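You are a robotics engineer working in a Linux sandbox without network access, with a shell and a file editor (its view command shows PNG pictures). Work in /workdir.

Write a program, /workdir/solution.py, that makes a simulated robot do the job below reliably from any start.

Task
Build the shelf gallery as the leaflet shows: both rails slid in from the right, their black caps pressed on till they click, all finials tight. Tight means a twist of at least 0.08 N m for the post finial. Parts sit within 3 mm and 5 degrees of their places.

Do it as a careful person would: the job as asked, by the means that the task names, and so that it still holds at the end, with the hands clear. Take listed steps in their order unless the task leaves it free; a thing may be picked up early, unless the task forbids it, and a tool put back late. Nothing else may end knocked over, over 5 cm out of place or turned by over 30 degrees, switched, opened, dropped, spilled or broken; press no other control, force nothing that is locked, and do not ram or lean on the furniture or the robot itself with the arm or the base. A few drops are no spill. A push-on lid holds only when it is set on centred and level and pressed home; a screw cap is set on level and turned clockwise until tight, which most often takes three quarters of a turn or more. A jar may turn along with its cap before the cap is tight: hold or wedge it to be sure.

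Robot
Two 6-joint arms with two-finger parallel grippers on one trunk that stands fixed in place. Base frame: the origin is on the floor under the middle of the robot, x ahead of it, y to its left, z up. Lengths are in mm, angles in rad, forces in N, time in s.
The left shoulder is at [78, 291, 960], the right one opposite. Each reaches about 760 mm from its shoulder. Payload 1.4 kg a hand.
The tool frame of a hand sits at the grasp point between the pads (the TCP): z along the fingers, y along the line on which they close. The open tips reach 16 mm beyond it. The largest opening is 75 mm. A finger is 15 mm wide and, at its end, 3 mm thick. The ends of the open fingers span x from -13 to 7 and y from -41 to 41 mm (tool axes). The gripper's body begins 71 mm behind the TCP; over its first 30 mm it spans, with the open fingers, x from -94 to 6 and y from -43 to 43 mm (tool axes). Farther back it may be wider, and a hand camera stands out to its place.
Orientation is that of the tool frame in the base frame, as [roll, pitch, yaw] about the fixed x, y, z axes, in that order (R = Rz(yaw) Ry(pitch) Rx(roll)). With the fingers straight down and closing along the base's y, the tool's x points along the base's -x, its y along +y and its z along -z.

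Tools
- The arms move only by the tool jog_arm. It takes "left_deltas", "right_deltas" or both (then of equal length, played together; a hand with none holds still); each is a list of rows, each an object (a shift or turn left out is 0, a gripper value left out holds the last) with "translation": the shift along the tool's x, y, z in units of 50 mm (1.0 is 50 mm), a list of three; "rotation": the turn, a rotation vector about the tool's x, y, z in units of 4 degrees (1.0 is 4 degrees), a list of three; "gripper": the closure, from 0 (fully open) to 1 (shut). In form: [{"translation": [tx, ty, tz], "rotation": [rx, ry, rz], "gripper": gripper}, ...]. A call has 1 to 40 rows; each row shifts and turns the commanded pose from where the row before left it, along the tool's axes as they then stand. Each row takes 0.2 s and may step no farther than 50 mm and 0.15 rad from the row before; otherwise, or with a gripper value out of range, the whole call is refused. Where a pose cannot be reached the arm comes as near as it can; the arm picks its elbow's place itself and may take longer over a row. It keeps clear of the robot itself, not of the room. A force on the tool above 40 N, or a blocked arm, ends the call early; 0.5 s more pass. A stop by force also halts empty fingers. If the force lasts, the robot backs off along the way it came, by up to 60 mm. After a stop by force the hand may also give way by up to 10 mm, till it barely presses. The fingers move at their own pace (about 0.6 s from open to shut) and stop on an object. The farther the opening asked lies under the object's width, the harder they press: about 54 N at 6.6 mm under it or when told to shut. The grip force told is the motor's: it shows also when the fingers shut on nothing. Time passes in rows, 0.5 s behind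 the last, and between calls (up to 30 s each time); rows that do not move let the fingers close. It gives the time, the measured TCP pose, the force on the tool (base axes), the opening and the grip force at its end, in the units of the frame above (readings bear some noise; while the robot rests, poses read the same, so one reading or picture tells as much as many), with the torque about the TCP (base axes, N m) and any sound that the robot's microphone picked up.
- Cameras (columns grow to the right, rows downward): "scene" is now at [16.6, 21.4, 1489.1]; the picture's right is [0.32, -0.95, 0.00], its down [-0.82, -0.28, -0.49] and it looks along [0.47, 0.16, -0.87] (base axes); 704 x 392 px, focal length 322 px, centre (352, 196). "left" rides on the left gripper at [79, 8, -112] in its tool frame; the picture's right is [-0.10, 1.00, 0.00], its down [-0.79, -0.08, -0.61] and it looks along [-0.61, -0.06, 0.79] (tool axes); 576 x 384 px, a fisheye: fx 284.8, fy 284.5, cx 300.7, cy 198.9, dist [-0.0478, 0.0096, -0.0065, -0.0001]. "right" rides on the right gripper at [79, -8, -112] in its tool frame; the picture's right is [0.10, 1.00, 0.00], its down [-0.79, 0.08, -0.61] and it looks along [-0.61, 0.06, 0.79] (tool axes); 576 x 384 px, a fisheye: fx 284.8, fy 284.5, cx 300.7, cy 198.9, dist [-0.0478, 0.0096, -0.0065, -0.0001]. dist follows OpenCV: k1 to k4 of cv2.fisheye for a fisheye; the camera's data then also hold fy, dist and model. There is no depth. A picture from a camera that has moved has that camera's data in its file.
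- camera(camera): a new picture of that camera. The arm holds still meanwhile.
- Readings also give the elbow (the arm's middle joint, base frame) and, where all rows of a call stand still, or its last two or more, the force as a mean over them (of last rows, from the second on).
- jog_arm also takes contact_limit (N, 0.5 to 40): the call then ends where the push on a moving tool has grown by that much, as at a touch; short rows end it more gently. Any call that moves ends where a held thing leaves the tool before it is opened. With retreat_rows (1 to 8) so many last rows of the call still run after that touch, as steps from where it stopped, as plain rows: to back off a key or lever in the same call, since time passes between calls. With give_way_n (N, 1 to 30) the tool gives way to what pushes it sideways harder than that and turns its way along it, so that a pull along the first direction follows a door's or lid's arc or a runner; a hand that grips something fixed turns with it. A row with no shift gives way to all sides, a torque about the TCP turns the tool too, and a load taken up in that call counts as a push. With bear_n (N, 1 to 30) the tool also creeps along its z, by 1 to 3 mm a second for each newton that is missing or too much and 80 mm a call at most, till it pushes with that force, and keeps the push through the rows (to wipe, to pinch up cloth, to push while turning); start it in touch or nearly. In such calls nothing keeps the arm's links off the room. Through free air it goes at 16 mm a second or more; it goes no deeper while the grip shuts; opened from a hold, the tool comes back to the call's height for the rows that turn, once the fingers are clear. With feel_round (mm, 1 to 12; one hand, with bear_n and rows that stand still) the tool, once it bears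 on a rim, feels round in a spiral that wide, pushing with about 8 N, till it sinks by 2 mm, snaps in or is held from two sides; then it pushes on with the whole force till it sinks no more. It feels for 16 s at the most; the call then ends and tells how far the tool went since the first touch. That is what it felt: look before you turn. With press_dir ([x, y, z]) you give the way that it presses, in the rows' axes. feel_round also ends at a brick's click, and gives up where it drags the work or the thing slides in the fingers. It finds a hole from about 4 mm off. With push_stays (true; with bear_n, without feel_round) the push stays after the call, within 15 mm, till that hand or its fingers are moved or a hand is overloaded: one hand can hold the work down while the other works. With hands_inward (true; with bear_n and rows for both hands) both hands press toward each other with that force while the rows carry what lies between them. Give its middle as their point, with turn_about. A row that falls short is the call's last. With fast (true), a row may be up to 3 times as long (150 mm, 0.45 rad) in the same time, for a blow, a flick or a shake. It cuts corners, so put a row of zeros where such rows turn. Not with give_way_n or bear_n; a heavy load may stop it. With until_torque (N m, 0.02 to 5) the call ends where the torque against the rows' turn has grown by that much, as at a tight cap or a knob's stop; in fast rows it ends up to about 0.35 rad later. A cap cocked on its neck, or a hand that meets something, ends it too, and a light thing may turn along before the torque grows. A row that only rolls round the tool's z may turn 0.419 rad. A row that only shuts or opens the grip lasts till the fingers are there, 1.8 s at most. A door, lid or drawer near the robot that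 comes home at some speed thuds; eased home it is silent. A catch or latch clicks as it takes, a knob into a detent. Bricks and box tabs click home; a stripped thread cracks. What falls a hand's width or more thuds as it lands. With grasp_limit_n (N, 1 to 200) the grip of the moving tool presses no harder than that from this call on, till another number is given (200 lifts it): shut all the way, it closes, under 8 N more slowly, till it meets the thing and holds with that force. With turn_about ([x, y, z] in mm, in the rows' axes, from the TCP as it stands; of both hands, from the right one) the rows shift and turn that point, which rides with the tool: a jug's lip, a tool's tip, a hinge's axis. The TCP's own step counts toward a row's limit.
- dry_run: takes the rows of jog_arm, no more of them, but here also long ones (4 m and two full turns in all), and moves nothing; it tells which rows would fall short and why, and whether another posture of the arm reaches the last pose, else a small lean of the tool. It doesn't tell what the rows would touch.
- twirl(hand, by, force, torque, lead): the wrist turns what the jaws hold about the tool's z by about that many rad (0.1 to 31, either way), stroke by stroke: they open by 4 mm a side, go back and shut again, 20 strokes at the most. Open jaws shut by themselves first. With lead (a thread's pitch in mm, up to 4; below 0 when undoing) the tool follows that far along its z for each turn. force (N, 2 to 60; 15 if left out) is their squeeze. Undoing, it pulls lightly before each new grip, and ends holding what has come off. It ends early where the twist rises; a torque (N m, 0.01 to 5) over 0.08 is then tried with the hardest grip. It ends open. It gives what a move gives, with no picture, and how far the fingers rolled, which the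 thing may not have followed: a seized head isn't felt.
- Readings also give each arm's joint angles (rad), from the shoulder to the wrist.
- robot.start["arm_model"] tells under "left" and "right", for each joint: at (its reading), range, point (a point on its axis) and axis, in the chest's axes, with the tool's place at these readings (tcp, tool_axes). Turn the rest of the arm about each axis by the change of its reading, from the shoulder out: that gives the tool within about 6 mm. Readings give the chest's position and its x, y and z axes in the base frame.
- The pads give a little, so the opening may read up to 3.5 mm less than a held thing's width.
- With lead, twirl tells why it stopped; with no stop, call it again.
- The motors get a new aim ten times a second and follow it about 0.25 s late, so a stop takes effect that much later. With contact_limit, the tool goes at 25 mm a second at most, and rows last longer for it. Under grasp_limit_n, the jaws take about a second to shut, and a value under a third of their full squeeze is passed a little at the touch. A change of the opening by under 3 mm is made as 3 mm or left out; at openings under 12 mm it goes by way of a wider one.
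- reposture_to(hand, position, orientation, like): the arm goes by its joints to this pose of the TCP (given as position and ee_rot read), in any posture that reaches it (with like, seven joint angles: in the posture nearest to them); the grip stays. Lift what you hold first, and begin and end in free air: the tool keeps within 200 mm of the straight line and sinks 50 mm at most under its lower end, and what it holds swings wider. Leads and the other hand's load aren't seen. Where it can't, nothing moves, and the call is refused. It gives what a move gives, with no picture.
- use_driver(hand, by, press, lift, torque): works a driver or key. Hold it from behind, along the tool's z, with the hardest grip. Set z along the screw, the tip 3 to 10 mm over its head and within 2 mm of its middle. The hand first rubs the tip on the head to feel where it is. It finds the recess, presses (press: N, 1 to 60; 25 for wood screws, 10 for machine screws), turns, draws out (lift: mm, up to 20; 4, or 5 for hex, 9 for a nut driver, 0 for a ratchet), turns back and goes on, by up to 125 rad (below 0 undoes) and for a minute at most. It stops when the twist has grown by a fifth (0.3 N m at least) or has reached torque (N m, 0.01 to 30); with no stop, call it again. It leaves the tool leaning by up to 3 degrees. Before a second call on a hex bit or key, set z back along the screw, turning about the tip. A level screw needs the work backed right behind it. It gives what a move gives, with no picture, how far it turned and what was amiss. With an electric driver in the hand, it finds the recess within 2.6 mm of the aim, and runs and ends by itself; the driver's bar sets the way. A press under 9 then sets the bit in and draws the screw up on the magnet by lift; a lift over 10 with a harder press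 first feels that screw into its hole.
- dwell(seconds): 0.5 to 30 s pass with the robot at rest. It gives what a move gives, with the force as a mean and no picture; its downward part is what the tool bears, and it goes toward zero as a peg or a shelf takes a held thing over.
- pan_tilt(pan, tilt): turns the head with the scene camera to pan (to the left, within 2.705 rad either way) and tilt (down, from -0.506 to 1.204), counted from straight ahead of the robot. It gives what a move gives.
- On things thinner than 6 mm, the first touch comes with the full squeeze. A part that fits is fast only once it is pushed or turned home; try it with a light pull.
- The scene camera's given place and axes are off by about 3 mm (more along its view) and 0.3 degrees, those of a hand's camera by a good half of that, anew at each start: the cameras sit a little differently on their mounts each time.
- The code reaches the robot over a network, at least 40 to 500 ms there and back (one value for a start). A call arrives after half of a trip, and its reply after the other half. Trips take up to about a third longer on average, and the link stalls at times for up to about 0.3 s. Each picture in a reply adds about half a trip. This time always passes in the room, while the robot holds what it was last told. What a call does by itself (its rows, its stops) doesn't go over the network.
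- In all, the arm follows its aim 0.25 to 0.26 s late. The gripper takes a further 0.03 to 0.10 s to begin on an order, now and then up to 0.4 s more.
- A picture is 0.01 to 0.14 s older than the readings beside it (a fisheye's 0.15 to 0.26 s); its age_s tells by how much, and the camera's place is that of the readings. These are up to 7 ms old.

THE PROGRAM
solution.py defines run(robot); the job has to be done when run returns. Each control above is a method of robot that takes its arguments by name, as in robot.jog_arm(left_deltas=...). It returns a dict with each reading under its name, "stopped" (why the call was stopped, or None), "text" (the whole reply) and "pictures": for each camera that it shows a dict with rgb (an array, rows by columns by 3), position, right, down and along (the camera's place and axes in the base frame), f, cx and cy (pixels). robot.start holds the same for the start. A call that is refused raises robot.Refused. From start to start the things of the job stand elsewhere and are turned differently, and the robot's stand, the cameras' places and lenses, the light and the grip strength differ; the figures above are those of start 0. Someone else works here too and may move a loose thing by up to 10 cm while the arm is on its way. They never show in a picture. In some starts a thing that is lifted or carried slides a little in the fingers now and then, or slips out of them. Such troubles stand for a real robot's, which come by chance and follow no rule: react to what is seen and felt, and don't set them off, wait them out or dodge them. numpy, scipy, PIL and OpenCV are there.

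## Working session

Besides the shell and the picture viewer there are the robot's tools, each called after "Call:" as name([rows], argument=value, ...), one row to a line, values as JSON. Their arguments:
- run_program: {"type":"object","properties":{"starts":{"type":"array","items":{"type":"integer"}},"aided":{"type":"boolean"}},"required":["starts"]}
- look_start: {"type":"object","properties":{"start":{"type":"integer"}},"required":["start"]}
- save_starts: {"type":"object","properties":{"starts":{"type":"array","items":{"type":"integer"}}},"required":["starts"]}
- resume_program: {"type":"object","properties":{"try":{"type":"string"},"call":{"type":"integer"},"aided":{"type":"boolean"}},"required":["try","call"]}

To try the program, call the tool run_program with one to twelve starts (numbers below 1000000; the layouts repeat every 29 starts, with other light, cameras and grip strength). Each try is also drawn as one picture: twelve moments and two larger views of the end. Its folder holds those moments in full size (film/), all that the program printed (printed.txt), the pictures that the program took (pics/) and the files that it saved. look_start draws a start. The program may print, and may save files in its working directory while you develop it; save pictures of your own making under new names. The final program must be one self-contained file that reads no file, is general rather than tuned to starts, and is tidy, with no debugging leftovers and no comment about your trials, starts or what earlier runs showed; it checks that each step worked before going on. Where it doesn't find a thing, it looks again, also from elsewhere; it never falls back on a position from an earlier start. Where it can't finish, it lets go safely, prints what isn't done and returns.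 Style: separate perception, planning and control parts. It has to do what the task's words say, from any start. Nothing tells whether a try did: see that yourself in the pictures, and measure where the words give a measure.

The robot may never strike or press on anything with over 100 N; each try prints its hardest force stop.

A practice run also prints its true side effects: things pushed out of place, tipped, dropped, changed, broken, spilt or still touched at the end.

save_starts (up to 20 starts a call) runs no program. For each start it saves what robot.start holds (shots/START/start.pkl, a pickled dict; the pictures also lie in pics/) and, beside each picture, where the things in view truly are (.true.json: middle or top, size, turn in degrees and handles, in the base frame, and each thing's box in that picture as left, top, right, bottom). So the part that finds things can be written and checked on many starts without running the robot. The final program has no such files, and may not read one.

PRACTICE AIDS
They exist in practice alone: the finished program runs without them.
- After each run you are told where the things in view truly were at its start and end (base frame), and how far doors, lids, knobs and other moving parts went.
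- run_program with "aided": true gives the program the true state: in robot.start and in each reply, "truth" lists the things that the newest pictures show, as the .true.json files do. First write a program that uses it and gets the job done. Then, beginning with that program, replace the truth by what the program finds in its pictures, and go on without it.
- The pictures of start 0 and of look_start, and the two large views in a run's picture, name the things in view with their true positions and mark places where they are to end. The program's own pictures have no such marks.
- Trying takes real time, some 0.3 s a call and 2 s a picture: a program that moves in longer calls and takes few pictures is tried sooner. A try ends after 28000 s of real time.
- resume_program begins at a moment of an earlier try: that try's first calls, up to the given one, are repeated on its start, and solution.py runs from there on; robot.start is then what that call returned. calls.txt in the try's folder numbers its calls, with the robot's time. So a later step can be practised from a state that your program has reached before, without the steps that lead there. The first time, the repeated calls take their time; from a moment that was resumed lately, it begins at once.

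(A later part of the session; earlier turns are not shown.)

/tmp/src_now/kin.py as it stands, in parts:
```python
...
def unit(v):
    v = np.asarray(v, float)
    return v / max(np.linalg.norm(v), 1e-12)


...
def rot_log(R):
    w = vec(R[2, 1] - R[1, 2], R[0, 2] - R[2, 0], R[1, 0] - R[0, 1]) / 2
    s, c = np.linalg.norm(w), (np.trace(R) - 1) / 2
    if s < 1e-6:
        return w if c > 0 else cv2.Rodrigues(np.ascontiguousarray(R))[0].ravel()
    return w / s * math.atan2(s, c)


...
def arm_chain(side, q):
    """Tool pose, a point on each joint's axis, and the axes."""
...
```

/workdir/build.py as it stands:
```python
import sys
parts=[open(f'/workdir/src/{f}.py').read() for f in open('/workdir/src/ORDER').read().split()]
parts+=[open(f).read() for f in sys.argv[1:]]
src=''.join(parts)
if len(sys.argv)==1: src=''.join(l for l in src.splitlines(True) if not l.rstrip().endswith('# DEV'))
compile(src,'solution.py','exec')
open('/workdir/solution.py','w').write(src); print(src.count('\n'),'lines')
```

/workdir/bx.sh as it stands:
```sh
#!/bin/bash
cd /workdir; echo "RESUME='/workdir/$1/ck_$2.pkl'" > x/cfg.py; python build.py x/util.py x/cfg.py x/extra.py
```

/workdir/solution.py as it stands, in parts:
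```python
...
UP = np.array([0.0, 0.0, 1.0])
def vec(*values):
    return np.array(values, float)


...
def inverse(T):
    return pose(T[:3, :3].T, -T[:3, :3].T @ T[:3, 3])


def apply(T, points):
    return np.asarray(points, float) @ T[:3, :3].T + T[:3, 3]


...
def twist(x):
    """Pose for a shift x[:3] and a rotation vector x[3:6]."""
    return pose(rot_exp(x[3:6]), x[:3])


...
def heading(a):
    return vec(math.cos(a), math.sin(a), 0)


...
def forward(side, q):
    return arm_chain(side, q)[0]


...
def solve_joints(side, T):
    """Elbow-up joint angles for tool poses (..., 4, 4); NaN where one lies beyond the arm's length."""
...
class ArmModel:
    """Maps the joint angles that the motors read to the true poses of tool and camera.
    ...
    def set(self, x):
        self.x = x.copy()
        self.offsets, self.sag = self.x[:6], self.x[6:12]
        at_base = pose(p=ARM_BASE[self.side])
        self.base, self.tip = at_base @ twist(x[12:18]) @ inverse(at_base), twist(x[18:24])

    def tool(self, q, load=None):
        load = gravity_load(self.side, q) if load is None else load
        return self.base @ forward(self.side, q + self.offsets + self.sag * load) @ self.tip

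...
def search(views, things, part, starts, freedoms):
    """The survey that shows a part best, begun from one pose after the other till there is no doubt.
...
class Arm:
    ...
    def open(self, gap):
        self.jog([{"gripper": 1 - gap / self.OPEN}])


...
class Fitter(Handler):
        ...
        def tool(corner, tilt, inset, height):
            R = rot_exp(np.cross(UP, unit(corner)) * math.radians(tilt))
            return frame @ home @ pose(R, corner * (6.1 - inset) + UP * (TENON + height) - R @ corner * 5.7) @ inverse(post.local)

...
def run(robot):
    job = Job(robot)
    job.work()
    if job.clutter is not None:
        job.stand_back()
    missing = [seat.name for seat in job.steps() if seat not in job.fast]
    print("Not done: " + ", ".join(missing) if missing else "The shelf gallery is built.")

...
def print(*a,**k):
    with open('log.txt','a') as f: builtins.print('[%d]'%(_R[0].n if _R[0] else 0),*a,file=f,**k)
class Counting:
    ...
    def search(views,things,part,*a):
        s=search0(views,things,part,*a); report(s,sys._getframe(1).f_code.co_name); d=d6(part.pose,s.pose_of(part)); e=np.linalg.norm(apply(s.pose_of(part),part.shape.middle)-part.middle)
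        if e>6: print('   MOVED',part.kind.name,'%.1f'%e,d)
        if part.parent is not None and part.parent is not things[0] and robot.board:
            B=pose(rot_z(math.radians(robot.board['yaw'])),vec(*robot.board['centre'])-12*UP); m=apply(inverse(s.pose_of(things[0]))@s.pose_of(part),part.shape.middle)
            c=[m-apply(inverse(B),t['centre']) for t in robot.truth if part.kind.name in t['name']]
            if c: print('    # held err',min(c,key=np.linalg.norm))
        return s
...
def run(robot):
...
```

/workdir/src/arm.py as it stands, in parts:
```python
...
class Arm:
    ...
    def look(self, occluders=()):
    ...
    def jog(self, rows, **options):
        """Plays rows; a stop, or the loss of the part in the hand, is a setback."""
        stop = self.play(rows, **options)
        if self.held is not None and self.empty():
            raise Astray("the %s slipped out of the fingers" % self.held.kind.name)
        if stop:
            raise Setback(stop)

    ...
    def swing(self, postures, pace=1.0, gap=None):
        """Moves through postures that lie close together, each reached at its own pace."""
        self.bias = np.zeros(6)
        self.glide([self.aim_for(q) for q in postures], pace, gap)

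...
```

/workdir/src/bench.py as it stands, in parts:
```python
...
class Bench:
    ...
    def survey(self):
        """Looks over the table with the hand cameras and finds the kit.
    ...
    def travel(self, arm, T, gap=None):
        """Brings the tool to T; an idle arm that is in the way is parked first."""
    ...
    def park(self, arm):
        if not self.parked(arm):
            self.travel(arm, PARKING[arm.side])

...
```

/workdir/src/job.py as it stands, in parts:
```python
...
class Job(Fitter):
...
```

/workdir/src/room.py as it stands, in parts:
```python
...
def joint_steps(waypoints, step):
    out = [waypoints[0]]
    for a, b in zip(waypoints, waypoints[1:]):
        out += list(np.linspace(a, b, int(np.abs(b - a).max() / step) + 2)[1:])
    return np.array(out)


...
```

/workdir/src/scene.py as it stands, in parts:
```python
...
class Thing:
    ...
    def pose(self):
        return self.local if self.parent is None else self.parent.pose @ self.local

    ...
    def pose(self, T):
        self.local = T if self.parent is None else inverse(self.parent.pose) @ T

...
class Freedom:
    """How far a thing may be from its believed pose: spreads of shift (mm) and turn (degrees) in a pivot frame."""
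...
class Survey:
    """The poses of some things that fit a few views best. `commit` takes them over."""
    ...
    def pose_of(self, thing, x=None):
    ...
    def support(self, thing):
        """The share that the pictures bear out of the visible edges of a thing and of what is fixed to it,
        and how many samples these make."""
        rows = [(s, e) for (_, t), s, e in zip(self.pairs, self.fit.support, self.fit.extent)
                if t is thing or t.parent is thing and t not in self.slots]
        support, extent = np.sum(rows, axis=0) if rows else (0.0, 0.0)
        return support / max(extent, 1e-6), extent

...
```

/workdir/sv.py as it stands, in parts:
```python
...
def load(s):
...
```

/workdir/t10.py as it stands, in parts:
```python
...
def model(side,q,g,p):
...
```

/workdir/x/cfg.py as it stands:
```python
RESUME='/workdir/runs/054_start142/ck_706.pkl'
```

Call:
resume_program(try="054_start142", call=706)

```text
start 142: the program ran to its end; ended at 1551 s after 88 calls; force stops 0; side effects: none; picture: runs/057_start142/film.png
truly, at the start (base frame, mm): oak shelf board middle [525.0, 183.0, 742.0], turned -91.0 degrees; gallery post middle [602.0, 549.0, 778.0], turned -17.0 degrees; gallery post middle [494.0, 439.0, 740.0], turned -136.0 degrees; gallery post middle [634.0, 247.0, 778.0], turned 88.0 degrees; gallery post middle [280.0, 340.0, 778.0], turned -161.0 degrees; gallery post middle [411.0, 275.0, 778.0], turned -102.0 degrees; gallery rail middle [314.0, 63.0, 750.0], turned -178.0 degrees; gallery rail middle [364.0, 65.0, 750.0], turned -178.0 degrees; post finial middle [483.0, -64.0, 740.0], turned -100.0 degrees; post finial middle [587.0, -188.0, 740.0], turned 24.0 degrees; post finial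 middle [440.0, -190.0, 740.0], turned 43.0 degrees; post finial middle [633.0, 19.0, 740.0], turned -171.0 degrees; post finial middle [633.0, -120.0, 740.0], turned 143.0 degrees; rail end cap middle [294.0, 405.0, 746.0], turned 175.0 degrees; rail end cap middle [344.0, 400.0, 746.0], turned 175.0 degrees; rail rest middle [340.0, 60.0, 740.0], turned -88.0 degrees
truly, at the end (base frame, mm): oak shelf board middle [525.0, 184.0, 742.0], turned -91.0 degrees; gallery post middle [482.0, 265.0, 785.0], turned -92.0 degrees; gallery post middle [484.0, 345.0, 785.0], turned -92.0 degrees; gallery post middle [480.0, 185.0, 785.0], turned 89.0 degrees; gallery post middle [478.0, 105.0, 785.0], turned -91.0 degrees; gallery post middle [476.0, 25.0, 785.0], turned -92.0 degrees; gallery rail middle [480.0, 191.0, 775.0], turned 178.0 degrees; gallery rail middle [480.0, 191.0, 807.0], turned 178.0 degrees; post finial middle [483.0, -64.0, 740.0], turned -100.0 degrees; post finial middle [587.0, -188.0, 740.0], turned 24.0 degrees; post finial middle [440.0, -190.0, 740.0], turned 43.0 degrees; post finial middle [633.0, -120.0, 740.0], turned 143.0 degrees; rail end cap middle [485.0, 369.0, 775.0], turned 178.0 degrees; rail end cap middle [485.0, 369.0, 807.0], turned -1.0 degrees; end cap rest middle [323.0, 401.0, 735.0], turned -95.0 degrees; rail rest middle [338.0, 60.0, 740.0], turned -87.0 degrees
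```

```bash
cd /workdir && grep -E "X|setback" runs/057_start142/log.txt | grep -v " 65 " | cut -c1-200
```

```text
[714] X [ 0 20 80 86  0  0] lag [ 0.   0.  -0.  -1.2 -0.  -0.2] z 996 [ 0.  20.   0.  80.  84.8 90.  -0.2]
[716] X [ 0 30 40 86  0  0] lag [-0.   0.7 -1.  -4.4  0.   0.2] z 1085 [ 0.  30.7  0.  39.  81.6 90.   0.2]
[718] X [ 0 48 38 86  0  0] lag [ 0.  -0.3  1.3 -6.6 -0.   0.1] z 968 [ 0.1 47.6  0.  39.4 79.3 90.1  0.1]
[720] X [ 0 58 29 86  0  0] lag [ -0.2  -0.2   0.7 -11.5  -0.2  -0.1] z 928 [-0.2 58.   0.  29.3 74.7 89.8 -0.1]
[722] X [  0  20  80  86 -23 -82] lag [-0.   0.2  0.1 -1.5  0.1  0. ] z 985 [  0.   20.2   0.   80.1  84.6  67.1 -82. ]
[724] X [  0  30  40  86 -23 -82] lag [ 0.  -0.4  1.1 -4.3 -0.1  0.1] z 1094 [  0.   29.6   0.   41.2  81.7  66.9 -81.9]
[726] X [  0  48  38  86 -23 -82] lag [ 0.1 -0.4  1.3 -6.8 -0.   0.2] z 966 [  0.1  47.6   0.   39.3  79.2  67.  -81.9]
[728] X [  0  58  29  86 -23 -82] lag [ -0.   -0.2  -0.4 -12.4  -0.1  -0.2] z 925 [  0.   57.7   0.   28.9  73.4  66.9 -82.1]
[731] X [ 0 20 80 86 23 82] lag [-0.1  0.   0.2 -1.1 -0.2  0. ] z 985 [ -0.1  20.1   0.   80.2  85.  112.8  82. ]
[733] X [ 0 30 40 86 23 82] lag [-0.   0.5 -1.  -4.3 -0.2  0.1] z 1093 [  0.   30.5   0.   38.9  81.7 112.8  82. ]
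[735] X [ 0 48 38 86 23 82] lag [-0.1  0.4 -0.5 -7.  -0.3  0.1] z 966 [ -0.1  48.5   0.   37.3  79.1 112.7  82.1]
[737] X [ 0 58 29 86 23 82] lag [ -0.1  -0.2   0.1 -12.1  -0.2  -0. ] z 925 [ -0.1  58.1   0.   28.5  74.3 112.8  82.1]
[739] X [  0  20  80  86 -23   0] lag [-0.2  0.2  0.2 -1.4 -0.2 -0.3] z 1009 [-0.2 20.3  0.  80.1 84.7 66.9 -0.2]
[741] X [  0  30  40  86 -23   0] lag [-0.2 -0.3  0.6 -4.6 -0.2 -0.2] z 1098 [-0.1 29.9  0.  40.2 81.6 66.8 -0.2]
[743] X [  0  48  38  86 -23   0] lag [-0.   0.5 -0.2 -7.3 -0.1 -0.3] z 982 [ 0.  48.6  0.  37.6 78.8 66.9 -0.3]
[745] X [  0  58  29  86 -23   0] lag [ -0.1  -0.5   1.1 -12.1  -0.2  -0.2] z 941 [-0.1 57.5  0.  30.  74.  66.7 -0.2]
[747] X [  0  20  80  86   0 -82] lag [-0.2  0.1  0.2 -1.2 -0.2 -0.3] z 989 [ -0.3  20.    0.   80.3  84.8  89.8 -82.4]
[749] X [  0  30  40  86   0 -82] lag [-0.2  0.2 -0.5 -4.1 -0.4 -0.3] z 1097 [ -0.2  30.    0.   39.8  81.6  89.6 -82.2]
[751] X [  0  48  38  86   0 -82] lag [-0.1 -0.6  1.2 -6.9 -0.2 -0.1] z 970 [ -0.1  47.5   0.   38.9  79.3  89.9 -82. ]
[753] X [  0  58  29  86   0 -82] lag [ -0.1  -0.6   1.7 -10.9  -0.3  -0.2] z 928 [ -0.1  57.5   0.   30.5  75.3  89.7 -82.2]
[755] X [34 20 80 86  0  0] lag [-0.2 -0.3  0.5 -0.8 -0.2 -0.2] z 995 [33.8 19.7  0.  80.5 85.2 89.8 -0.2]
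[757] X [34 30 40 86  0  0] lag [-0.1 -0.7  1.3 -3.2 -0.3 -0. ] z 1084 [33.9 29.3  0.  41.1 82.9 89.6 -0.1]
[759] X [34 48 38 86  0  0] lag [ 0.1 -0.3  0.7 -4.9 -0.1 -0. ] z 968 [34.1 47.6  0.  38.8 81.  89.9 -0.1]
[761] X [34 58 29 86  0  0] lag [ 0.1 -0.7  0.3 -9.4 -0.2 -0. ] z 927 [34.1 57.4  0.  28.9 76.8 89.8  0. ]
[763] X [ 34  20  80  86 -23 -82] lag [ 0.1 -0.2  0.1 -1.6 -0.2  0.1] z 984 [ 34.1  19.9   0.   80.   84.5  66.8 -81.9]
[765] X [ 34  30  40  86 -23 -82] lag [-0.  -0.5  0.9 -4.1 -0.5  0.1] z 1093 [ 34.   29.6   0.   40.8  82.   66.5 -81.9]
[767] X [ 34  48  38  86 -23 -82] lag [-0.  -0.   0.  -6.1 -0.1 -0.1] z 965 [ 34.   47.9   0.   38.   79.9  66.9 -82.1]
[769] X [ 34  58  29  86 -23 -82] lag [ 0.1  0.2  0.4 -9.6 -0.2  0.1] z 924 [ 34.1  58.2   0.   29.4  76.4  66.8 -81.9]
[772] X [34 20 80 86 23 82] lag [-0.  -0.3  0.6 -0.6 -0.3 -0.2] z 984 [ 34.   19.7   0.   80.7  85.3 112.7  81.8]
[774] X [34 30 40 86 23 82] lag [-0.  -0.7  1.6 -2.  -0.2 -0. ] z 1092 [ 34.   29.2   0.   41.8  83.9 112.8  81.9]
[776] X [34 48 38 86 23 82] lag [ 0.1 -0.4  0.5 -4.2 -0.3 -0.2] z 965 [ 34.1  47.6   0.   38.5  81.8 112.7  81.8]
[778] X [34 58 29 86 23 82] lag [ 0.1 -0.2  0.1 -8.3 -0.3 -0.2] z 924 [ 34.1  57.9   0.   28.9  77.8 112.8  81.8]
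[780] X [ 34  20  80  86 -23   0] lag [ 0.1 -0.1  0.1 -1.5 -0.2 -0.3] z 1008 [34.  20.   0.  80.  84.5 66.8 -0.2]
[782] X [ 34  30  40  86 -23   0] lag [-0.1  0.1 -0.5 -4.2 -0.4 -0.1] z 1097 [33.9 30.1  0.  39.5 81.9 66.7 -0.1]
[784] X [ 34  48  38  86 -23   0] lag [-0.1 -0.4  1.2 -5.6 -0.2 -0.1] z 981 [33.9 47.5  0.  39.5 80.2 66.8 -0.1]
[786] X [ 34  58  29  86 -23   0] lag [ 0.  -0.   0.6 -9.5 -0.2 -0.2] z 940 [34.  58.   0.  29.6 76.5 66.8 -0.2]
[788] X [ 34  20  80  86   0 -82] lag [-0.1 -0.2  0.1 -0.8 -0.3 -0.3] z 988 [ 33.9  19.8   0.   80.1  85.2  89.7 -82.4]
[790] X [ 34  30  40  86   0 -82] lag [-0.1  0.  -0.  -3.2 -0.5 -0.4] z 1096 [ 33.9  30.    0.   40.   82.8  89.5 -82.3]
[792] X [ 34  48  38  86   0 -82] lag [-0.  -0.3  0.7 -5.2 -0.2 -0.2] z 969 [ 34.   47.8   0.   38.6  80.9  89.8 -82.2]
[794] X [ 34  58  29  86   0 -82] lag [ 0.   0.7 -1.6 -9.  -0.1 -0.1] z 927 [ 34.1  58.4   0.   27.9  76.6  90.  -82.1]
```

```bash
cd /workdir && cat > t_lim.py <<'E'
import re,pickle,subprocess
subprocess.run('python build.py',shell=True)
exec(open('solution.py').read()); np.set_printoptions(precision=1,suppress=True,linewidth=200)
d=pickle.load(open('runs/054_start142/ck_706.pkl','rb')); m=ArmModel('right'); m.set(d['arms']['right']['x'])
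for l in open('runs/057_start142/log.txt'):
    if ' X ' in l and ' 65 ' not in l:
        a=np.array(l.split('[')[-1].strip(' ]\n').split(),float); q=np.radians([a[0],a[1],a[3],a[4],a[5]-90,a[6]])
        print(np.degrees(q),np.degrees(solve_joints('right',m.tool(q))),np.degrees(solve_joints('right',m.base@forward('right',q+m.offsets))))
E
python t_lim.py | awk 'NR<10||NR>20&&NR<30'
```

```text
2776 lines
[ 0.  20.  80.  84.8  0.  -0.2] [-0.4 23.9 74.8 91.  -0.3 -0.1] [-0.4 23.6 75.3 91.2 -0.4 -0.2]
[ 0.  30.7 39.  81.6  0.   0.2] [-0.4 39.6 24.  93.4 -0.1  0.2] [-0.4 39.2 24.5 92.9 -0.2  0.1]
[ 0.1 47.6 39.4 79.3  0.1  0.1] [-0.4  nan  nan  nan -0.1  0. ] [-0.4 59.9 16.2 95.4 -0.2  0. ]
[-0.2 58.  29.3 74.7 -0.2 -0.1] [-0.7  nan  nan  nan -0.4 -0.2] [-0.7  nan  nan  nan -0.4 -0.2]
[  0.   20.2  80.1  84.6 -22.9 -82. ] [ -0.5  24.   75.   90.7 -23.2 -82. ] [ -0.4  23.8  75.4  90.8 -23.3 -81.9]
[  0.   29.6  41.2  81.7 -23.1 -81.9] [ -0.5  37.1  29.   91.9 -23.3 -81.9] [ -0.4  36.8  29.2  91.6 -23.3 -81.9]
[  0.1  47.6  39.3  79.2 -23.  -81.9] [ -0.4  60.6  15.1  95.7 -23.2 -82. ] [ -0.4  59.7  16.5  95.  -23.3 -82. ]
[  0.   57.7  28.9  73.4 -23.1 -82.1] [ -0.6   nan   nan   nan -23.3 -82.2] [ -0.5   nan   nan   nan -23.3 -82.2]
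[ -0.1  57.5  30.5  75.3  -0.3 -82.2] [ -0.7   nan   nan   nan  -0.6 -82.3] [ -0.6   nan   nan   nan  -0.6 -82.3]
[33.8 19.7 80.5 85.2 -0.2 -0.2] [32.2 23.4 75.9 91.2 -0.2 -1.3] [32.1 23.1 76.3 91.4 -0.2 -1.4]
[33.9 29.3 41.1 82.9 -0.4 -0.1] [32.4 36.2 30.1 92.7 -0.8 -1.2] [32.4 35.9 30.5 92.3 -0.9 -1.2]
[34.1 47.6 38.8 81.  -0.1 -0.1] [32.7 58.3 19.4 95.2 -0.3 -1.1] [32.6 57.7 20.3 94.8 -0.4 -1.2]
[34.1 57.4 28.9 76.8 -0.2  0. ] [32.7  nan  nan  nan -0.4 -1. ] [32.6  nan  nan  nan -0.5 -1.1]
[ 34.1  19.9  80.   84.5 -23.2 -81.9] [ 32.4  23.7  75.3  91.  -23.2 -83.2] [ 32.4  23.4  75.6  91.1 -23.2 -83.2]
[ 34.   29.6  40.8  82.  -23.5 -81.9] [ 32.4  36.9  29.1  92.5 -24.  -83.1] [ 32.5  36.6  29.3  92.2 -24.  -83.1]
[ 34.   47.9  38.   79.9 -23.1 -82.1] [ 32.5   nan   nan   nan -23.4 -83.2] [ 32.5   nan   nan   nan -23.4 -83.2]
[ 34.1  58.2  29.4  76.4 -23.2 -81.9] [ 32.6   nan   nan   nan -23.5 -83. ] [ 32.6   nan   nan   nan -23.5 -83. ]
```

```bash
cd /workdir && cat > t_lim2.py <<'E'
import re,pickle,glob
exec(open('solution.py').read()); np.set_printoptions(precision=1,suppress=True,linewidth=200)
out=[]
for run in sorted(glob.glob('runs/05[1-4]_*')):
    L=open(run+'/log.txt').read().split('\n'); B0=None
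    bs=[tuple(map(float,re.search(r'board \[(.*?), (.*?)\]',l).groups())) for l in L if 'DONE' in l and 'board [' in l]
    if not bs or np.ptp(bs,axis=0).max()>2.5: continue
    for l in L:
        m=re.search(r'#(\d+) (gauge|sight_held) (.) board ([\d.]+)/(\d+) \[(.*?)\]',l)
        if not m or float(m[4])<0.6: continue
        d=pickle.load(open(f'{run}/sv_{int(m[1]):03d}.pkl','rb')); x=np.array(m[6].split(),float); x[3:]/=57.3
        k,spread,pivot=d['freedoms'][0]; bel=d['things'][0][1]
        if B0 is None: B0=pickle.load(open(sorted(glob.glob(run+'/ck_*.pkl'),key=lambda f:int(f.split('_')[-1][:-4]))[0],'rb'))['things'][0][1]
        F=pivot@twist(x)@inverse(pivot)@bel; p=pivot[:3,3]
        res=p-apply(B0@inverse(F),p)     # model minus truth at the point
        v=d['views'][0]; out.append((run[5:],v[1],v[2],v[6],res,p,v[7]))
pickle.dump(out,open('resid.pkl','wb')); print(len(out))
for run,side,q,x,res,p,_ in sorted(out,key=lambda o:o[2][2])[:45]:
    h=heading(q[0]); print(run,side[0],np.degrees(q),'off',np.degrees(x[:6]),'base',x[12:15],'res rad %.1f z %.1f lat %.1f'%(res@h,res[2],res@np.cross(UP,h)))
E
python t_lim2.py | cut -c1-210
```

```text
657
054_start127 l [-38.6  69.5  24.1  78.7 -40.3 -83.1] off [ 0.2 -0.7  1.3  2.8 -1.3 -1.9] base [ 7.7 -0.7  0.2] res rad 3.5 z 1.6 lat -1.5
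054_start127 l [-38.6  69.5  24.1  78.7 -40.3 -83.1] off [ 0.2 -0.7  1.3  2.8 -1.3 -1.9] base [ 7.7 -0.7  0.2] res rad 3.5 z 1.6 lat -1.5
054_start127 l [-21.6  65.1  26.6  76.9 -16.5 -91.2] off [ 0.2 -0.7  1.3  2.8 -1.3 -1.9] base [ 7.7 -0.7  0.2] res rad 0.2 z -0.9 lat 0.3
051_start84 r [ 34.4  65.   27.3  71.6 -23.4 -89.2] off [-0.8  0.   0.9  4.4 -0.4 -0.3] base [14.8  1.9  0.2] res rad 7.9 z -3.6 lat 0.9
051_start84 r [ 34.4  65.   27.3  71.6 -23.4 -89.2] off [-0.8  0.   0.9  4.4 -0.4 -0.3] base [14.8  1.9  0.2] res rad 8.0 z -3.4 lat 0.8
054_start127 l [-25.2  62.3  27.5  78.7 -22.4 -86.9] off [ 0.2 -0.7  1.3  2.8 -1.3 -1.9] base [ 7.7 -0.7  0.2] res rad 3.8 z 3.2 lat 0.3
054_start127 l [-25.2  62.3  27.5  78.7 -22.4 -86.9] off [ 0.2 -0.7  1.3  2.8 -1.3 -1.9] base [ 7.7 -0.7  0.2] res rad 3.7 z 3.2 lat 0.3
054_start127 r [ 15.   68.4  27.6  74.7 -47.8 -74.7] off [ 0.6 -0.9  1.  -1.   0.7 -1. ] base [-7.6  0.7 -0. ] res rad -2.3 z -0.2 lat 2.2
053_start136 r [ 24.2  63.6  27.6  82.2 -28.6 -83.2] off [-0.5 -0.6  0.8  1.  -1.   4.3] base [ 0.4 -0.4 -0. ] res rad 2.3 z 0.5 lat -0.2
054_start127 r [ 11.8  67.1  27.9  81.3 -36.7 -80.6] off [ 0.6 -0.9  1.  -1.   0.7 -1. ] base [-7.6  0.7 -0. ] res rad -3.5 z 0.4 lat 3.2
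051_start62 r [ 22.3  63.1  28.2  81.3 -28.7 -76.7] off [-0.8 -0.2  0.5  0.8 -0.7  0.2] base [ 3.3 -0.5 -0.3] res rad -0.3 z 0.4 lat -0.1
054_start127 l [-21.8  63.7  28.4  78.5 -16.4 -91.8] off [ 0.2 -0.7  1.3  2.8 -1.3 -1.9] base [ 7.7 -0.7  0.2] res rad 4.1 z 3.2 lat -0.6
054_start127 l [-21.8  63.7  28.4  78.5 -16.4 -91.8] off [ 0.2 -0.7  1.3  2.8 -1.3 -1.9] base [ 7.7 -0.7  0.2] res rad 4.1 z 3.3 lat -0.7
053_start129 r [ 24.7  62.5  28.9  78.6 -30.9 -70.2] off [-0.4 -0.3  0.4  1.9  1.8 -4.5] base [ 3.   4.5 -0.3] res rad 3.8 z 1.8 lat -1.0
053_start129 l [-31.5  62.7  30.6  84.8 -24.1 -84.6] off [ 0.1 -1.   1.4 -0.7  0.9  1.2] base [-3.  -4.5  0.2] res rad 1.0 z 2.1 lat -1.1
053_start136 l [-34.1  63.2  30.6  84.4 -24.4 -90. ] off [ 0.5 -0.5  0.9  1.2  0.7  0.7] base [-0.4  0.4 -0.7] res rad -0.0 z 0.3 lat 0.8
051_start115 l [-32.9  65.4  30.8  81.9 -41.7 -80.7] off [ 0.1 -1.2  1.1 -2.9  0.3 -1.9] base [-8.6  0.8  0.1] res rad 3.9 z 1.7 lat -0.3
054_start134 l [-23.2  63.3  31.4  84.  -23.3 -85.2] off [-0.2 -0.9  1.2  0.2 -0.1 -2.8] base [-3.8 -0.5  0.2] res rad 1.3 z 0.9 lat -0.8
054_start117 l [-41.   62.5  31.5  82.1 -34.6 -80.4] off [-0.1 -0.5  0.7 -2.  -0.6  0.7] base [-9.1  0.6 -0.2] res rad -1.1 z 1.4 lat 1.2
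051_start84 r [ 34.2  61.   32.6  76.8 -23.5 -81. ] off [-0.8  0.   0.9  4.4 -0.4 -0.3] base [14.8  1.9  0.2] res rad 7.0 z 2.6 lat 2.1
051_start84 r [ 34.2  61.   32.6  76.8 -23.5 -81. ] off [-0.8  0.   0.9  4.4 -0.4 -0.3] base [14.8  1.9  0.2] res rad 7.1 z 2.6 lat 2.2
053_start116 r [ 21.2  60.4  32.8  86.4 -32.3 -83.8] off [ 0.4 -0.3 -0.4 -1.6  2.2 -0.5] base [-7.9  0.8 -0.4] res rad -1.1 z 1.6 lat 2.3
051_start115 l [-41.5  65.4  33.3  69.9 -46.3 -68.8] off [ 0.1 -1.2  1.1 -2.9  0.3 -1.9] base [-8.6  0.8  0.1] res rad 2.7 z 1.7 lat 1.3
053_start139 l [-25.3  64.8  34.2  61.  -45.5 -69. ] off [ 0.4 -0.5  0.9  0.9  0.9  4.3] base [ 2.7 -1.4  0.4] res rad -2.6 z 0.8 lat 1.0
051_start62 l [-37.5  59.4  34.7  83.6 -26.4 -82.2] off [ 0.5 -0.6  0.3 -1.4  2.8  2.4] base [-3.3  0.5 -0. ] res rad -2.0 z -0.6 lat -0.6
054_start127 l [-24.7  60.   34.8  81.  -22.4 -86.2] off [ 0.2 -0.7  1.3  2.8 -1.3 -1.9] base [ 7.7 -0.7  0.2] res rad 0.6 z 2.7 lat 1.0
053_start139 l [-42.2  66.4  34.9  55.5 -51.  -67.1] off [ 0.4 -0.5  0.9  0.9  0.9  4.3] base [ 2.7 -1.4  0.4] res rad -2.1 z 1.2 lat -0.7
053_start116 l [-22.   60.6  35.2  85.  -12.7 -93.2] off [ 0.5 -1.   1.1  0.1  1.3 -2.8] base [ 7.9 -0.8  0.3] res rad -0.9 z 0.9 lat 1.0
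051_start115 l [-19.2  62.6  35.5  82.8 -29.8 -84.5] off [ 0.1 -1.2  1.1 -2.9  0.3 -1.9] base [-8.6  0.8  0.1] res rad 3.4 z 2.2 lat -1.6
051_start115 l [-41.3  64.7  35.8  68.5 -46.5 -69.1] off [ 0.1 -1.2  1.1 -2.9  0.3 -1.9] base [-8.6  0.8  0.1] res rad 2.6 z 1.5 lat -0.3
053_start116 l [-39.3  58.6  36.6  79.5 -30.4 -77.6] off [ 0.5 -1.   1.1  0.1  1.3 -2.8] base [ 7.9 -0.8  0.3] res rad -2.1 z 1.1 lat 1.1
054_start128 r [  74.6   73.7   36.6   52.3   43.7 -112.7] off [ 0.2 -0.5  0.7  0.7  2.   0. ] base [-1.9  1.6 -0.1] res rad 2.1 z 0.0 lat -1.3
051_start84 l [-37.5  58.3  36.7  85.5 -21.2 -81.7] off [-0.8 -1.3  1.  -3.6 -2.2  0.4] base [-14.8  -1.9   0. ] res rad 0.1 z 1.3 lat 1.8
051_start74 r [  40.    58.9   37.5   85.5   -9.5 -108.3] off [-0.7 -0.4  0.7  1.4 -1.9 -1.8] base [ 7.3 -0.8  0.9] res rad 1.7 z 2.3 lat 0.0
051_start66 r [ 38.5  59.4  37.8  79.7 -23.7 -48.6] off [-0.6 -0.   0.6 -0.6 -0.4 -2.5] base [ 3.7  3.  -0.3] res rad -0.1 z 0.5 lat -0.9
054_start133 r [ 54.8  80.4  38.6 -18.    5.    1.1] off [-0.3 -0.3  0.4  0.5 -0.3  1.3] base [ 2.3  0.4 -0.2] res rad 2.0 z 1.8 lat -0.4
051_start115 l [ -9.4  57.1  38.6  85.1 -23.9 -82.7] off [ 0.1 -1.2  1.1 -2.9  0.3 -1.9] base [-8.6  0.8  0.1] res rad 2.9 z 3.1 lat -2.1
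053_start116 l [ -3.3  58.7  38.8  84.6 -12.7 -99. ] off [ 0.5 -1.   1.1  0.1  1.3 -2.8] base [ 7.9 -0.8  0.3] res rad 0.9 z 0.8 lat 1.6
054_start128 r [  74.5   73.4   38.8   49.3   43.6 -113.4] off [ 0.2 -0.5  0.7  0.7  2.   0. ] base [-1.9  1.6 -0.1] res rad 1.9 z 0.6 lat -1.4
054_start133 r [ 55.   79.3  39.2 -17.2   5.3  -0.2] off [-0.3 -0.3  0.4  0.5 -0.3  1.3] base [ 2.3  0.4 -0.2] res rad 0.5 z -0.2 lat -0.2
053_start116 l [ -12.8   58.3   39.4   86.4  -12.1 -108.6] off [ 0.5 -1.   1.1  0.1  1.3 -2.8] base [ 7.9 -0.8  0.3] res rad -0.2 z 1.5 lat 2.3
054_start134 l [-36.8  58.   39.7  72.1 -34.4 -72. ] off [-0.2 -0.9  1.2  0.2 -0.1 -2.8] base [-3.8 -0.5  0.2] res rad 2.0 z -0.6 lat 1.9
054_start134 l [  -9.4   57.6   41.    84.2  -11.  -103.9] off [-0.2 -0.9  1.2  0.2 -0.1 -2.8] base [-3.8 -0.5  0.2] res rad -0.5 z 0.6 lat -0.0
051_start115 r [ 16.2  59.2  41.9  63.9 -37.6 -69. ] off [-1.   0.   0.1  2.6 -3.  -2.7] base [ 8.5 -0.8 -0.3] res rad 1.0 z -0.2 lat -0.4
054_start134 l [   0.2   56.7   42.1   84.9  -10.7 -110. ] off [-0.2 -0.9  1.2  0.2 -0.1 -2.8] base [-3.8 -0.5  0.2] res rad 1.3 z 2.3 lat -1.4
```

```bash
cd /workdir && cat > t_lim3.py <<'E'
import re,pickle,glob
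exec(open('solution.py').read()); np.set_printoptions(precision=1,suppress=True,linewidth=200)
rows=[];seen=set()
for run in sorted(glob.glob('runs/04[1-9]_*')+glob.glob('runs/05[1-4]_*')):
    f=sorted(glob.glob(run+'/ck_*.pkl'),key=lambda f:int(f.split('_')[-1][:-4])); n=int(run.split('start')[1])
    if not f or n in seen: continue
    seen.add(n); d=pickle.load(open(f[0],'rb')); st=pickle.load(open(f'shots/{n%29}/start.pkl','rb')); r=[]
    for side in ('left','right'):
        a=st[side+'_joint angles']; s=1 if side=='right' else -1; q=vec(s*a[0],a[1],a[3],a[4],s*(a[5]-math.pi/2),s*a[6]); x=d['arms'][side]['x']
        r.append((q,x))
    rows.append((n,r))
pickle.dump(rows,open('calibs.pkl','wb'))
D=[];C=[]
for n,r in rows:
    ds=[(forward(s,q+x[:6])-forward(s,q))[:3,3] for s,(q,x) in zip(('left','right'),r)]
    D.append(ds[1]-ds[0]); C.append(r[1][1][12:15]-r[0][1][12:15])
    if len(D)<16: print(n,np.degrees(r[0][1][:6]),np.degrees(r[1][1][:6]),'-d',-D[-1],'c',C[-1])
D,C=np.array(D),np.array(C); print(len(D),'sd c',C.std(0),'sd c+d',(C+D).std(0),(C+D).mean(0))
X=np.array([np.degrees(r[1][1][:6]-r[0][1][:6]) for n,r in rows]); 
for cols in ([3],[1,2,3],[0,1,2,3,4,5]):
    A=np.c_[X[:,cols],np.ones(len(X))]; w=np.linalg.lstsq(A,C,rcond=None)[0]; print(cols,w.T,(C-A@w).std(0))
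O=np.array([np.degrees(x[:6]) for n,r in rows for q,x in r]); print(O.mean(0),O.std(0),np.abs(O).max(0))
E
python t_lim3.py
```

```text
29 [ 0.5 -0.8  1.   0.2  1.2 -2.8] [ 0.3 -0.3 -0.2 -1.8  2.  -0.7] -d [-9.6  7.7 -2.1] c [-15.2   1.1  -0.4]
30 [-0.1 -0.8  0.7 -2.3 -0.6  0.8] [-0.9 -0.4  0.7  2.2 -2.1 -0.2] -d [16.   5.7 -3.2] c [19.1  1.5 -0.5]
34 [-0.4 -0.5  1.2 -0.2  0.4  1.7] [ 0.4 -0.4  1.3  2.3  2.2 -2.4] -d [ 9.9  0.2 -2.2] c [ 1.1  0.  -0.6]
38 [ 0.7 -0.5  0.5  0.9  3.2 -0.1] [-0.4 -0.1 -0.2  0.8 -0.4 -3.5] -d [-5.2 -0.7  1.7] c [-5.9 -2.1  0.2]
40 [ 0.2 -0.7  1.2  2.5 -1.3 -1.7] [ 0.6 -0.8  0.8 -0.9  0.7 -1. ] -d [-18.   -5.7  -0.3] c [-14.5   1.2  -0.8]
41 [-0.1 -0.9  1.  -0.  -0.  -3.1] [0.4 0.1 0.3 0.8 2.2 0.1] -d [1.5 1.  0.6] c [-6.3  0.9 -1. ]
43 [ 0.4 -0.4  0.6  0.5  1.2 -1.6] [-0.3 -0.3  0.2  0.2 -1.7  1.1] -d [-1.6 -2.8 -0.2] c [-1.8 -3.5 -0.2]
44 [-0.4 -1.3  0.8 -5.5 -0.3 -1.4] [-0.8 -0.7  0.6  1.2 -0.9 -4. ] -d [25.9 -6.2 -1.7] c [23.5  2.2  0.5]
46 [-0.  -1.1  1.4 -1.7 -0.2  2. ] [-0.2 -0.1  0.3  0.6 -0.3  1.4] -d [ 3.9 -0.1 -1.5] c [ 4.5  0.6 -1. ]
47 [-0.2 -0.9  1.   0.3  0.  -2.5] [-0.2 -0.8  1.   2.5  1.4  1. ] -d [ 5.5  5.6 -0.7] c [ 7.5  1.4 -0.1]
48 [-0.4 -0.4  0.4  0.4 -2.1  0.3] [ 0.2 -0.2  0.2  0.8  0.8 -1.5] -d [-1.5  6.2  2.1] c [3.9 4.9 0.3]
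54 [-0.1 -0.7  1.  -1.  -0.9  0.7] [ 0.1 -0.7  0.8 -0.   2.3 -2.1] -d [ 3.9  8.1 -1.4] c [-0.4  9.6 -0.7]
67 [ 0.8 -0.5  0.9  1.   3.1 -0.1] [-0.4 -0.3  0.2  0.5 -0.4 -3.7] -d [-6.4  1.1  1. ] c [-7.6 -0.3  0. ]
72 [ 0.5 -0.2  0.3  0.8  1.2 -1.6] [-0.4 -0.3  0.5  0.3 -1.8  1.3] -d [-0.1 -2.4  0.3] c [-0.5 -3.9  0.2]
73 [-0.3 -1.5  1.1 -5.6 -0.1 -1.3] [-0.8 -0.   0.3  1.7 -0.9 -4.3] -d [26.  -6.  -0.4] c [20.6  2.1  0. ]
45 sd c [13.   4.   0.5] sd c+d [3.9 6.6 1.8] [-1.  -0.2  0.1]
[3] [[ 3.8 -2.4]
 [-0.   1.9]
 [ 0.1 -0.3]] [3.2 4.  0.5]
[1, 2, 3] [[-2.   2.3  4.  -0.9]
 [ 0.7 -1.9 -0.1  1. ]
 [-0.2  0.1  0.1 -0.2]] [2.8 3.8 0.5]
[0, 1, 2, 3, 4, 5] [[-2.7 -1.7  2.6  3.9  0.6  0.1 -1.4]
 [-7.1  0.3  0.3 -0.1  3.  -0.6 -0.3]
 [-0.4 -0.2  0.1  0.1  0.1  0.  -0.3]] [2.7 1.  0.4]
[-0.1 -0.5  0.7  0.4  0.1 -0.4] [0.5 0.4 0.4 2.1 1.5 2. ] [1.  1.5 1.8 5.6 3.2 6.4]
```

```bash
cd /workdir && cat > x/extra.py <<'E'

def EXTRA(robot):
    def work(s):
        s.survey(); out=[]
        for side,q0,q5 in (('right',48,-60),('left',-20,-60)):
            arm=s.arms[side]; s.park(arm.partner)
            def posture(bend,line=52):
                q1=line-bend*0.488; q2=bend+13.8
                return np.radians([q0,q1,q2,155-q1-q2,0,q5])
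            s.travel(arm,arm.model.tool(posture(70)))
            for bend in (70,55,45,36,30,25,21,18,15,12,10,8,6.5,10,18,30):
                q=posture(bend)
                try: arm.swing(joint_steps([arm.q,q],0.03)[1:],0.2); arm.jog([{}]*5)
                except Setback as e: print('setback',e)
                v=s.look(arm); p=arm.pose[:3,3]; B=s.board.pose
                for k in range(3):
                    sv=Survey([v],[Freedom(s.board,(15,15,15),(1,1,1),pose(p=p))],s.things,(25,12,6,3.5,2.5)); s.board.pose=sv.pose_of(s.board)
                F=s.board.pose; s.board.pose=B; E=B@inverse(F)
                res=p-apply(E,p); line=unit(arm_chain(side,arm.q)[1][3]-arm_chain(side,arm.q)[1][1])
                print('X',side,bend,np.degrees(arm.q),'res',res,'along %.1f'%(res@line),np.degrees(rot_log(E[:3,:3])),'%.2f'%sv.support(s.board)[0],'z %.0f'%p[2])
                out.append((side,arm.q,E@arm.pose))
        pickle.dump(out,open('stretch.pkl','wb'))
        raise KeyError
    Job.work=work
E
./bx.sh runs/054_start142 706
```

```text
2958 lines
```

Call:
resume_program(try="054_start142", call=706)

```text
start 142: the program ran to its end; ended at 1453 s after 108 calls; force stops 0; side effects: none; picture: runs/058_start142/film.png
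truly, at the start (base frame, mm): oak shelf board middle [525.0, 183.0, 742.0], turned -91.0 degrees; gallery post middle [602.0, 549.0, 778.0], turned -17.0 degrees; gallery post middle [494.0, 439.0, 740.0], turned -136.0 degrees; gallery post middle [634.0, 247.0, 778.0], turned 88.0 degrees; gallery post middle [280.0, 340.0, 778.0], turned -161.0 degrees; gallery post middle [411.0, 275.0, 778.0], turned -102.0 degrees; gallery rail middle [314.0, 63.0, 750.0], turned -178.0 degrees; gallery rail middle [364.0, 65.0, 750.0], turned -178.0 degrees; post finial middle [483.0, -64.0, 740.0], turned -100.0 degrees; post finial middle [587.0, -188.0, 740.0], turned 24.0 degrees; post finial middle [440.0, -190.0, 740.0], turned 43.0 degrees; post finial middle [633.0, 19.0, 740.0], turned -171.0 degrees; post finial middle [633.0, -120.0, 740.0], turned 143.0 degrees; rail end cap middle [294.0, 405.0, 746.0], turned 175.0 degrees; rail end cap middle [344.0, 400.0, 746.0], turned 175.0 degrees; rail rest middle [340.0, 60.0, 740.0], turned -88.0 degrees
truly, at the end (base frame, mm): oak shelf board middle [525.0, 184.0, 742.0], turned -91.0 degrees; gallery post middle [482.0, 265.0, 785.0], turned -92.0 degrees; gallery post middle [484.0, 345.0, 785.0], turned -92.0 degrees; gallery post middle [480.0, 185.0, 785.0], turned 89.0 degrees; gallery post middle [478.0, 105.0, 785.0], turned -91.0 degrees; gallery post middle [476.0, 25.0, 785.0], turned -92.0 degrees; gallery rail middle [480.0, 191.0, 775.0], turned 178.0 degrees; gallery rail middle [480.0, 191.0, 807.0], turned 178.0 degrees; post finial middle [483.0, -64.0, 740.0], turned -100.0 degrees; post finial middle [587.0, -188.0, 740.0], turned 24.0 degrees; post finial middle [440.0, -190.0, 740.0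], turned 43.0 degrees; post finial middle [519.0, -335.0, 740.0], turned 102.0 degrees; post finial middle [633.0, -120.0, 740.0], turned 143.0 degrees; rail end cap middle [485.0, 369.0, 775.0], turned 178.0 degrees; rail end cap middle [485.0, 369.0, 807.0], turned -1.0 degrees; rail rest middle [338.0, 60.0, 740.0], turned -87.0 degrees
```

```bash
cd /workdir && grep -E "X|setback|Error" runs/058_start142/log.txt | cut -c1-200; sed -n 75,142p src/calib.py
```

```text
[715] X right 70 [ 47.8  18.4  83.4  53.7  -0.3 -59.9] res [ 3.  -0.6  2.7] along 2.9 [-0.1 -0.7  0.1] 0.77 z 982
[718] X right 55 [ 47.8  24.9  68.9  60.8  -0.2 -60.1] res [ 2.4 -0.8  2.8] along 2.6 [-0.2 -0.7  0.1] 0.81 z 1006
[721] X right 45 [ 47.8  29.3  59.6  65.6  -0.3 -60.2] res [ 3.2 -1.2  2.7] along 2.6 [-0.1 -0.8  0.2] 0.79 z 1018
[724] X right 36 [ 47.8  33.7  50.6  70.2  -0.3 -60.2] res [ 3.8 -1.4  3.4] along 3.3 [-0.2 -1.1  0.1] 0.78 z 1026
[727] X right 30 [ 47.7  38.   42.5  74.4  -0.2 -60.2] res [ 5.1 -1.7  3.4] along 3.8 [-0.1 -1.1  0.1] 0.78 z 1030
[730] X right 25 [ 47.8  39.8  38.5  76.5  -0.2 -60.2] res [ 4.8 -1.4  3.6] along 3.9 [-0.1 -1.1  0. ] 0.78 z 1033
[733] X right 21 [ 47.7  40.3  37.   77.2  -0.3 -60.2] res [ 4.5 -3.1  3.6] along 2.9 [-0.1 -1.2  0. ] 0.75 z 1036
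[736] X right 18 [ 47.9  43.9  30.1  80.7  -0.1 -60.2] res [ 5.3 -0.7  3.8] along 4.8 [-0.1 -1.1  0.1] 0.76 z 1037
[739] X right 15 [ 47.9  44.5  28.7  81.   -0.2 -60.2] res [ 5.9 -0.8  4.1] along 5.2 [-0.1 -1.2  0. ] 0.76 z 1038
[742] X right 12 [ 47.9  45.2  27.4  79.6  -0.2 -60.2] res [ 4.9 -0.3  3.8] along 4.8 [-0.2 -1.  -0.1] 0.78 z 1041
[745] X right 10 [ 47.9  46.6  25.1  79.1  -0.1 -60.2] res [5.4 0.4 4.4] along 5.8 [-0.2 -0.9  0. ] 0.76 z 1041
[748] X right 8 [ 47.9  48.1  22.8  78.2  -0.2 -60.2] res [6.4 0.4 3.7] along 5.9 [-0.1 -1.2  0. ] 0.75 z 1041
[751] X right 6.5 [ 48.   48.4  21.8  78.   -0.1 -60. ] res [6.2 1.3 4.9] along 7.0 [-0.2 -1.2  0. ] 0.76 z 1044
[754] X right 10 [ 48.   46.3  26.5  79.6  -0.2 -60.1] res [ 6.  -0.2  4.1] along 5.5 [-0.2 -1.3  0. ] 0.77 z 1036
[757] X right 18 [ 48.   43.8  30.9  80.3  -0.1 -60.1] res [ 5.7 -1.1  3.2] along 4.4 [-0.  -1.1  0.1] 0.76 z 1034
[760] X right 30 [ 48.   38.2  43.   74.4  -0.1 -60.1] res [ 5.6 -2.2  3.1] along 3.6 [-0.1 -1.2  0.3] 0.78 z 1025
[769] X left 70 [-19.8  17.8  83.4  53.8   0.2 -60. ] res [-0.9  1.   1.7] along 0.2 [ 0.2 -0.1  0.1] 0.69 z 1005
[772] X left 55 [-19.8  24.8  69.1  60.9   0.2 -59.9] res [-0.5  2.3  2. ] along 0.2 [ 0.3 -0.2 -0. ] 0.67 z 1026
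[775] X left 45 [-19.9  30.   58.8  66.    0.1 -59.9] res [-0.8  1.4  1.2] along -0.2 [ 0.2 -0.2  0. ] 0.77 z 1036
[778] X left 36 [-19.9  34.5  49.4  70.9   0.1 -59.9] res [-0.5  2.   1.9] along 0.2 [ 0.2 -0.2  0. ] 0.78 z 1045
[781] X left 30 [-19.9  37.3  43.5  73.9   0.1 -59.9] res [-0.   2.   1.7] along 0.5 [ 0.2 -0.3 -0. ] 0.77 z 1050
[784] X left 25 [-19.9  40.2  37.7  76.9   0.1 -59.9] res [0.9 2.4 2. ] along 1.3 [ 0.2 -0.4 -0.1] 0.77 z 1053
[787] X left 21 [-19.9  41.9  34.2  78.8   0.1 -60. ] res [0.4 1.7 2.2] along 1.2 [ 0.2 -0.4 -0. ] 0.77 z 1055
[790] X left 18 [-19.8  43.6  30.6  80.5   0.2 -60. ] res [1.4 2.3 2.8] along 2.2 [ 0.3 -0.5 -0. ] 0.77 z 1056
[793] X left 15 [-20.   43.8  30.1  81.   -0.  -60.1] res [0.4 1.5 3.5] along 2.1 [ 0.2 -0.5 -0.1] 0.77 z 1057
[796] X left 12 [-20.   46.   25.8  83.2  -0.  -60.1] res [1.4 1.2 4.7] along 3.6 [ 0.3 -0.5 -0.1] 0.78 z 1057
[799] X left 10 [-19.8  46.   26.5  82.9  -0.  -60.1] res [1.5 2.4 3. ] along 2.3 [ 0.1 -0.7 -0.3] 0.78 z 1054
[802] X left 8 [-20.   47.7  22.9  84.7  -0.  -60.1] res [2.1 0.8 3.3] along 3.4 [ 0.2 -0.7 -0.1] 0.78 z 1055
[805] X left 6.5 [-20.   48.7  20.9  85.9  -0.  -60.1] res [2.  0.7 4.7] along 4.1 [ 0.3 -0.5 -0.1] 0.78 z 1055
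[808] X left 10 [-20.   48.3  22.5  84.8  -0.  -60.1] res [2.6 0.6 3.1] along 3.6 [ 0.2 -0.7 -0.1] 0.78 z 1052
[811] X left 18 [-19.8  44.4  30.8  80.4   0.1 -59.8] res [1.9 2.4 2.6] along 2.4 [ 0.3 -0.6 -0.1] 0.78 z 1048
[814] X left 30 [-19.9  38.5  42.6  74.4   0.1 -59.6] res [0.5 1.4 1.2] along 0.7 [ 0.1 -0.5 -0. ] 0.77 z 1044
    raise KeyError
KeyError
    """Finds the camera's place on the gripper from the outlines of the fingers."""
    nominal, sightings = CAMERA_MOUNT[model.side], []
    for view in views:
        view.picture.blocked = view.hand_mask.astype(np.float32)
        sightings += [Sighting(view.picture, shape, lambda x, T=T: inverse(nominal @ twist(x)) @ T, creases=False)
                      for shape, T in finger_bodies(view.gap)]
    fit = Fit(sightings, [1.2, 1.2, 2.2, 0.001, 0.001, 0.001], reaches=(10, 6, 4, 2.5))
    if fit.share > 0.4:
        model.mount = nominal @ twist(fit.x)
    for view in views:
        view.update()


def sight_board(view, board_pose, reaches=(30, 20, 10, 5, 3, 2.5)):
    """Fit of the camera's pose to the board in one view; its parameters turn and shift the camera."""
    place = Sighting(view.picture, BOARD_SHAPE, lambda x: inverse(view.camera @ twist(x)) @ board_pose)
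    fit = Fit([place], [15, 15, 15, 0.08, 0.08, 0.08], reaches=reaches)
    fit.camera_on_board = inverse(board_pose) @ view.camera @ twist(fit.x)
    return fit


def calibrate(board_pose, sighted):
    """Adjusts the arm models and the board's place on the table to (view, board fit) pairs.

    Returns the board's pose and each pair's misfit in standard deviations."""
    models = list({view.model.side: view.model for view, _ in sighted}.values())
    unmodelled = np.diag(vec(0.7, 0.7, 0.7, 0.0025, 0.0025, 0.0025) ** 2)
    whiten = [np.linalg.inv(np.linalg.cholesky(fit.covariance + unmodelled)) for _, fit in sighted]
    mean = np.concatenate([np.zeros(3)] + [m.MEAN for m in models])
    spread = np.concatenate([[50, 50, 0.2]] + [m.SPREAD for m in models])

    def board_at(z):
        x = z * spread
        return board_pose @ pose(rot_z(x[2]), vec(x[0], x[1], 0))

    def misfits(z):
        for model, x in zip(models, np.split((mean + z * spread)[3:], len(models))):
            model.set(x)
        board = board_at(z)
        cameras = [view.model.tool(view.q, view.load) @ view.model.mount for view, _ in sighted]
        return np.array([W @ untwist(inverse(board @ fit.camera_on_board) @ camera)
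                         for W, camera, (_, fit) in zip(whiten, cameras, sighted)])

    z = (np.concatenate([np.zeros(3)] + [m.x for m in models]) - mean) / spread
    for _ in range(4):
        now = misfits(z)
        slope = np.stack([(misfits(z + 1e-3 * e) - now) / 1e-3 for e in np.eye(len(z))], -1)
        weight = 1 / np.sqrt(1 + (now ** 2).mean(1) / 4)
        A, b = (slope * weight[:, None, None]).reshape(-1, len(z)), (now * weight[:, None]).ravel()
        z = z - np.linalg.solve(A.T @ A + np.eye(len(z)), A.T @ b + z)
    return board_at(z), np.sqrt((misfits(z) ** 2).mean(1))


def calibrate_on_board(views, guesses):
    """Calibrates the arms on the board, which lies near one of the guessed poses. Returns its pose, or None."""
    def sound(sighted):
        return [(view, fit) for view, fit in sighted if fit.share > 0.6 and fit.extent[0] > 60]

    rated = [(T, [(view, sight_board(view, T)) for view in views]) for T in guesses]
    board, sighted = max(rated, key=lambda entry: sum(fit.support[0] * fit.share for _, fit in entry[1]))
    for _ in range(2):
        if min(sum(view.model.side == side for view, _ in sound(sighted)) for side in ARM_BASE) < 3:
            return None
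        board, _ = calibrate(board, sound(sighted))
        for view in views:
            view.update()
        sighted = [(view, sight_board(view, board, (8, 4, 2.5))) for view in views]
    return board
```

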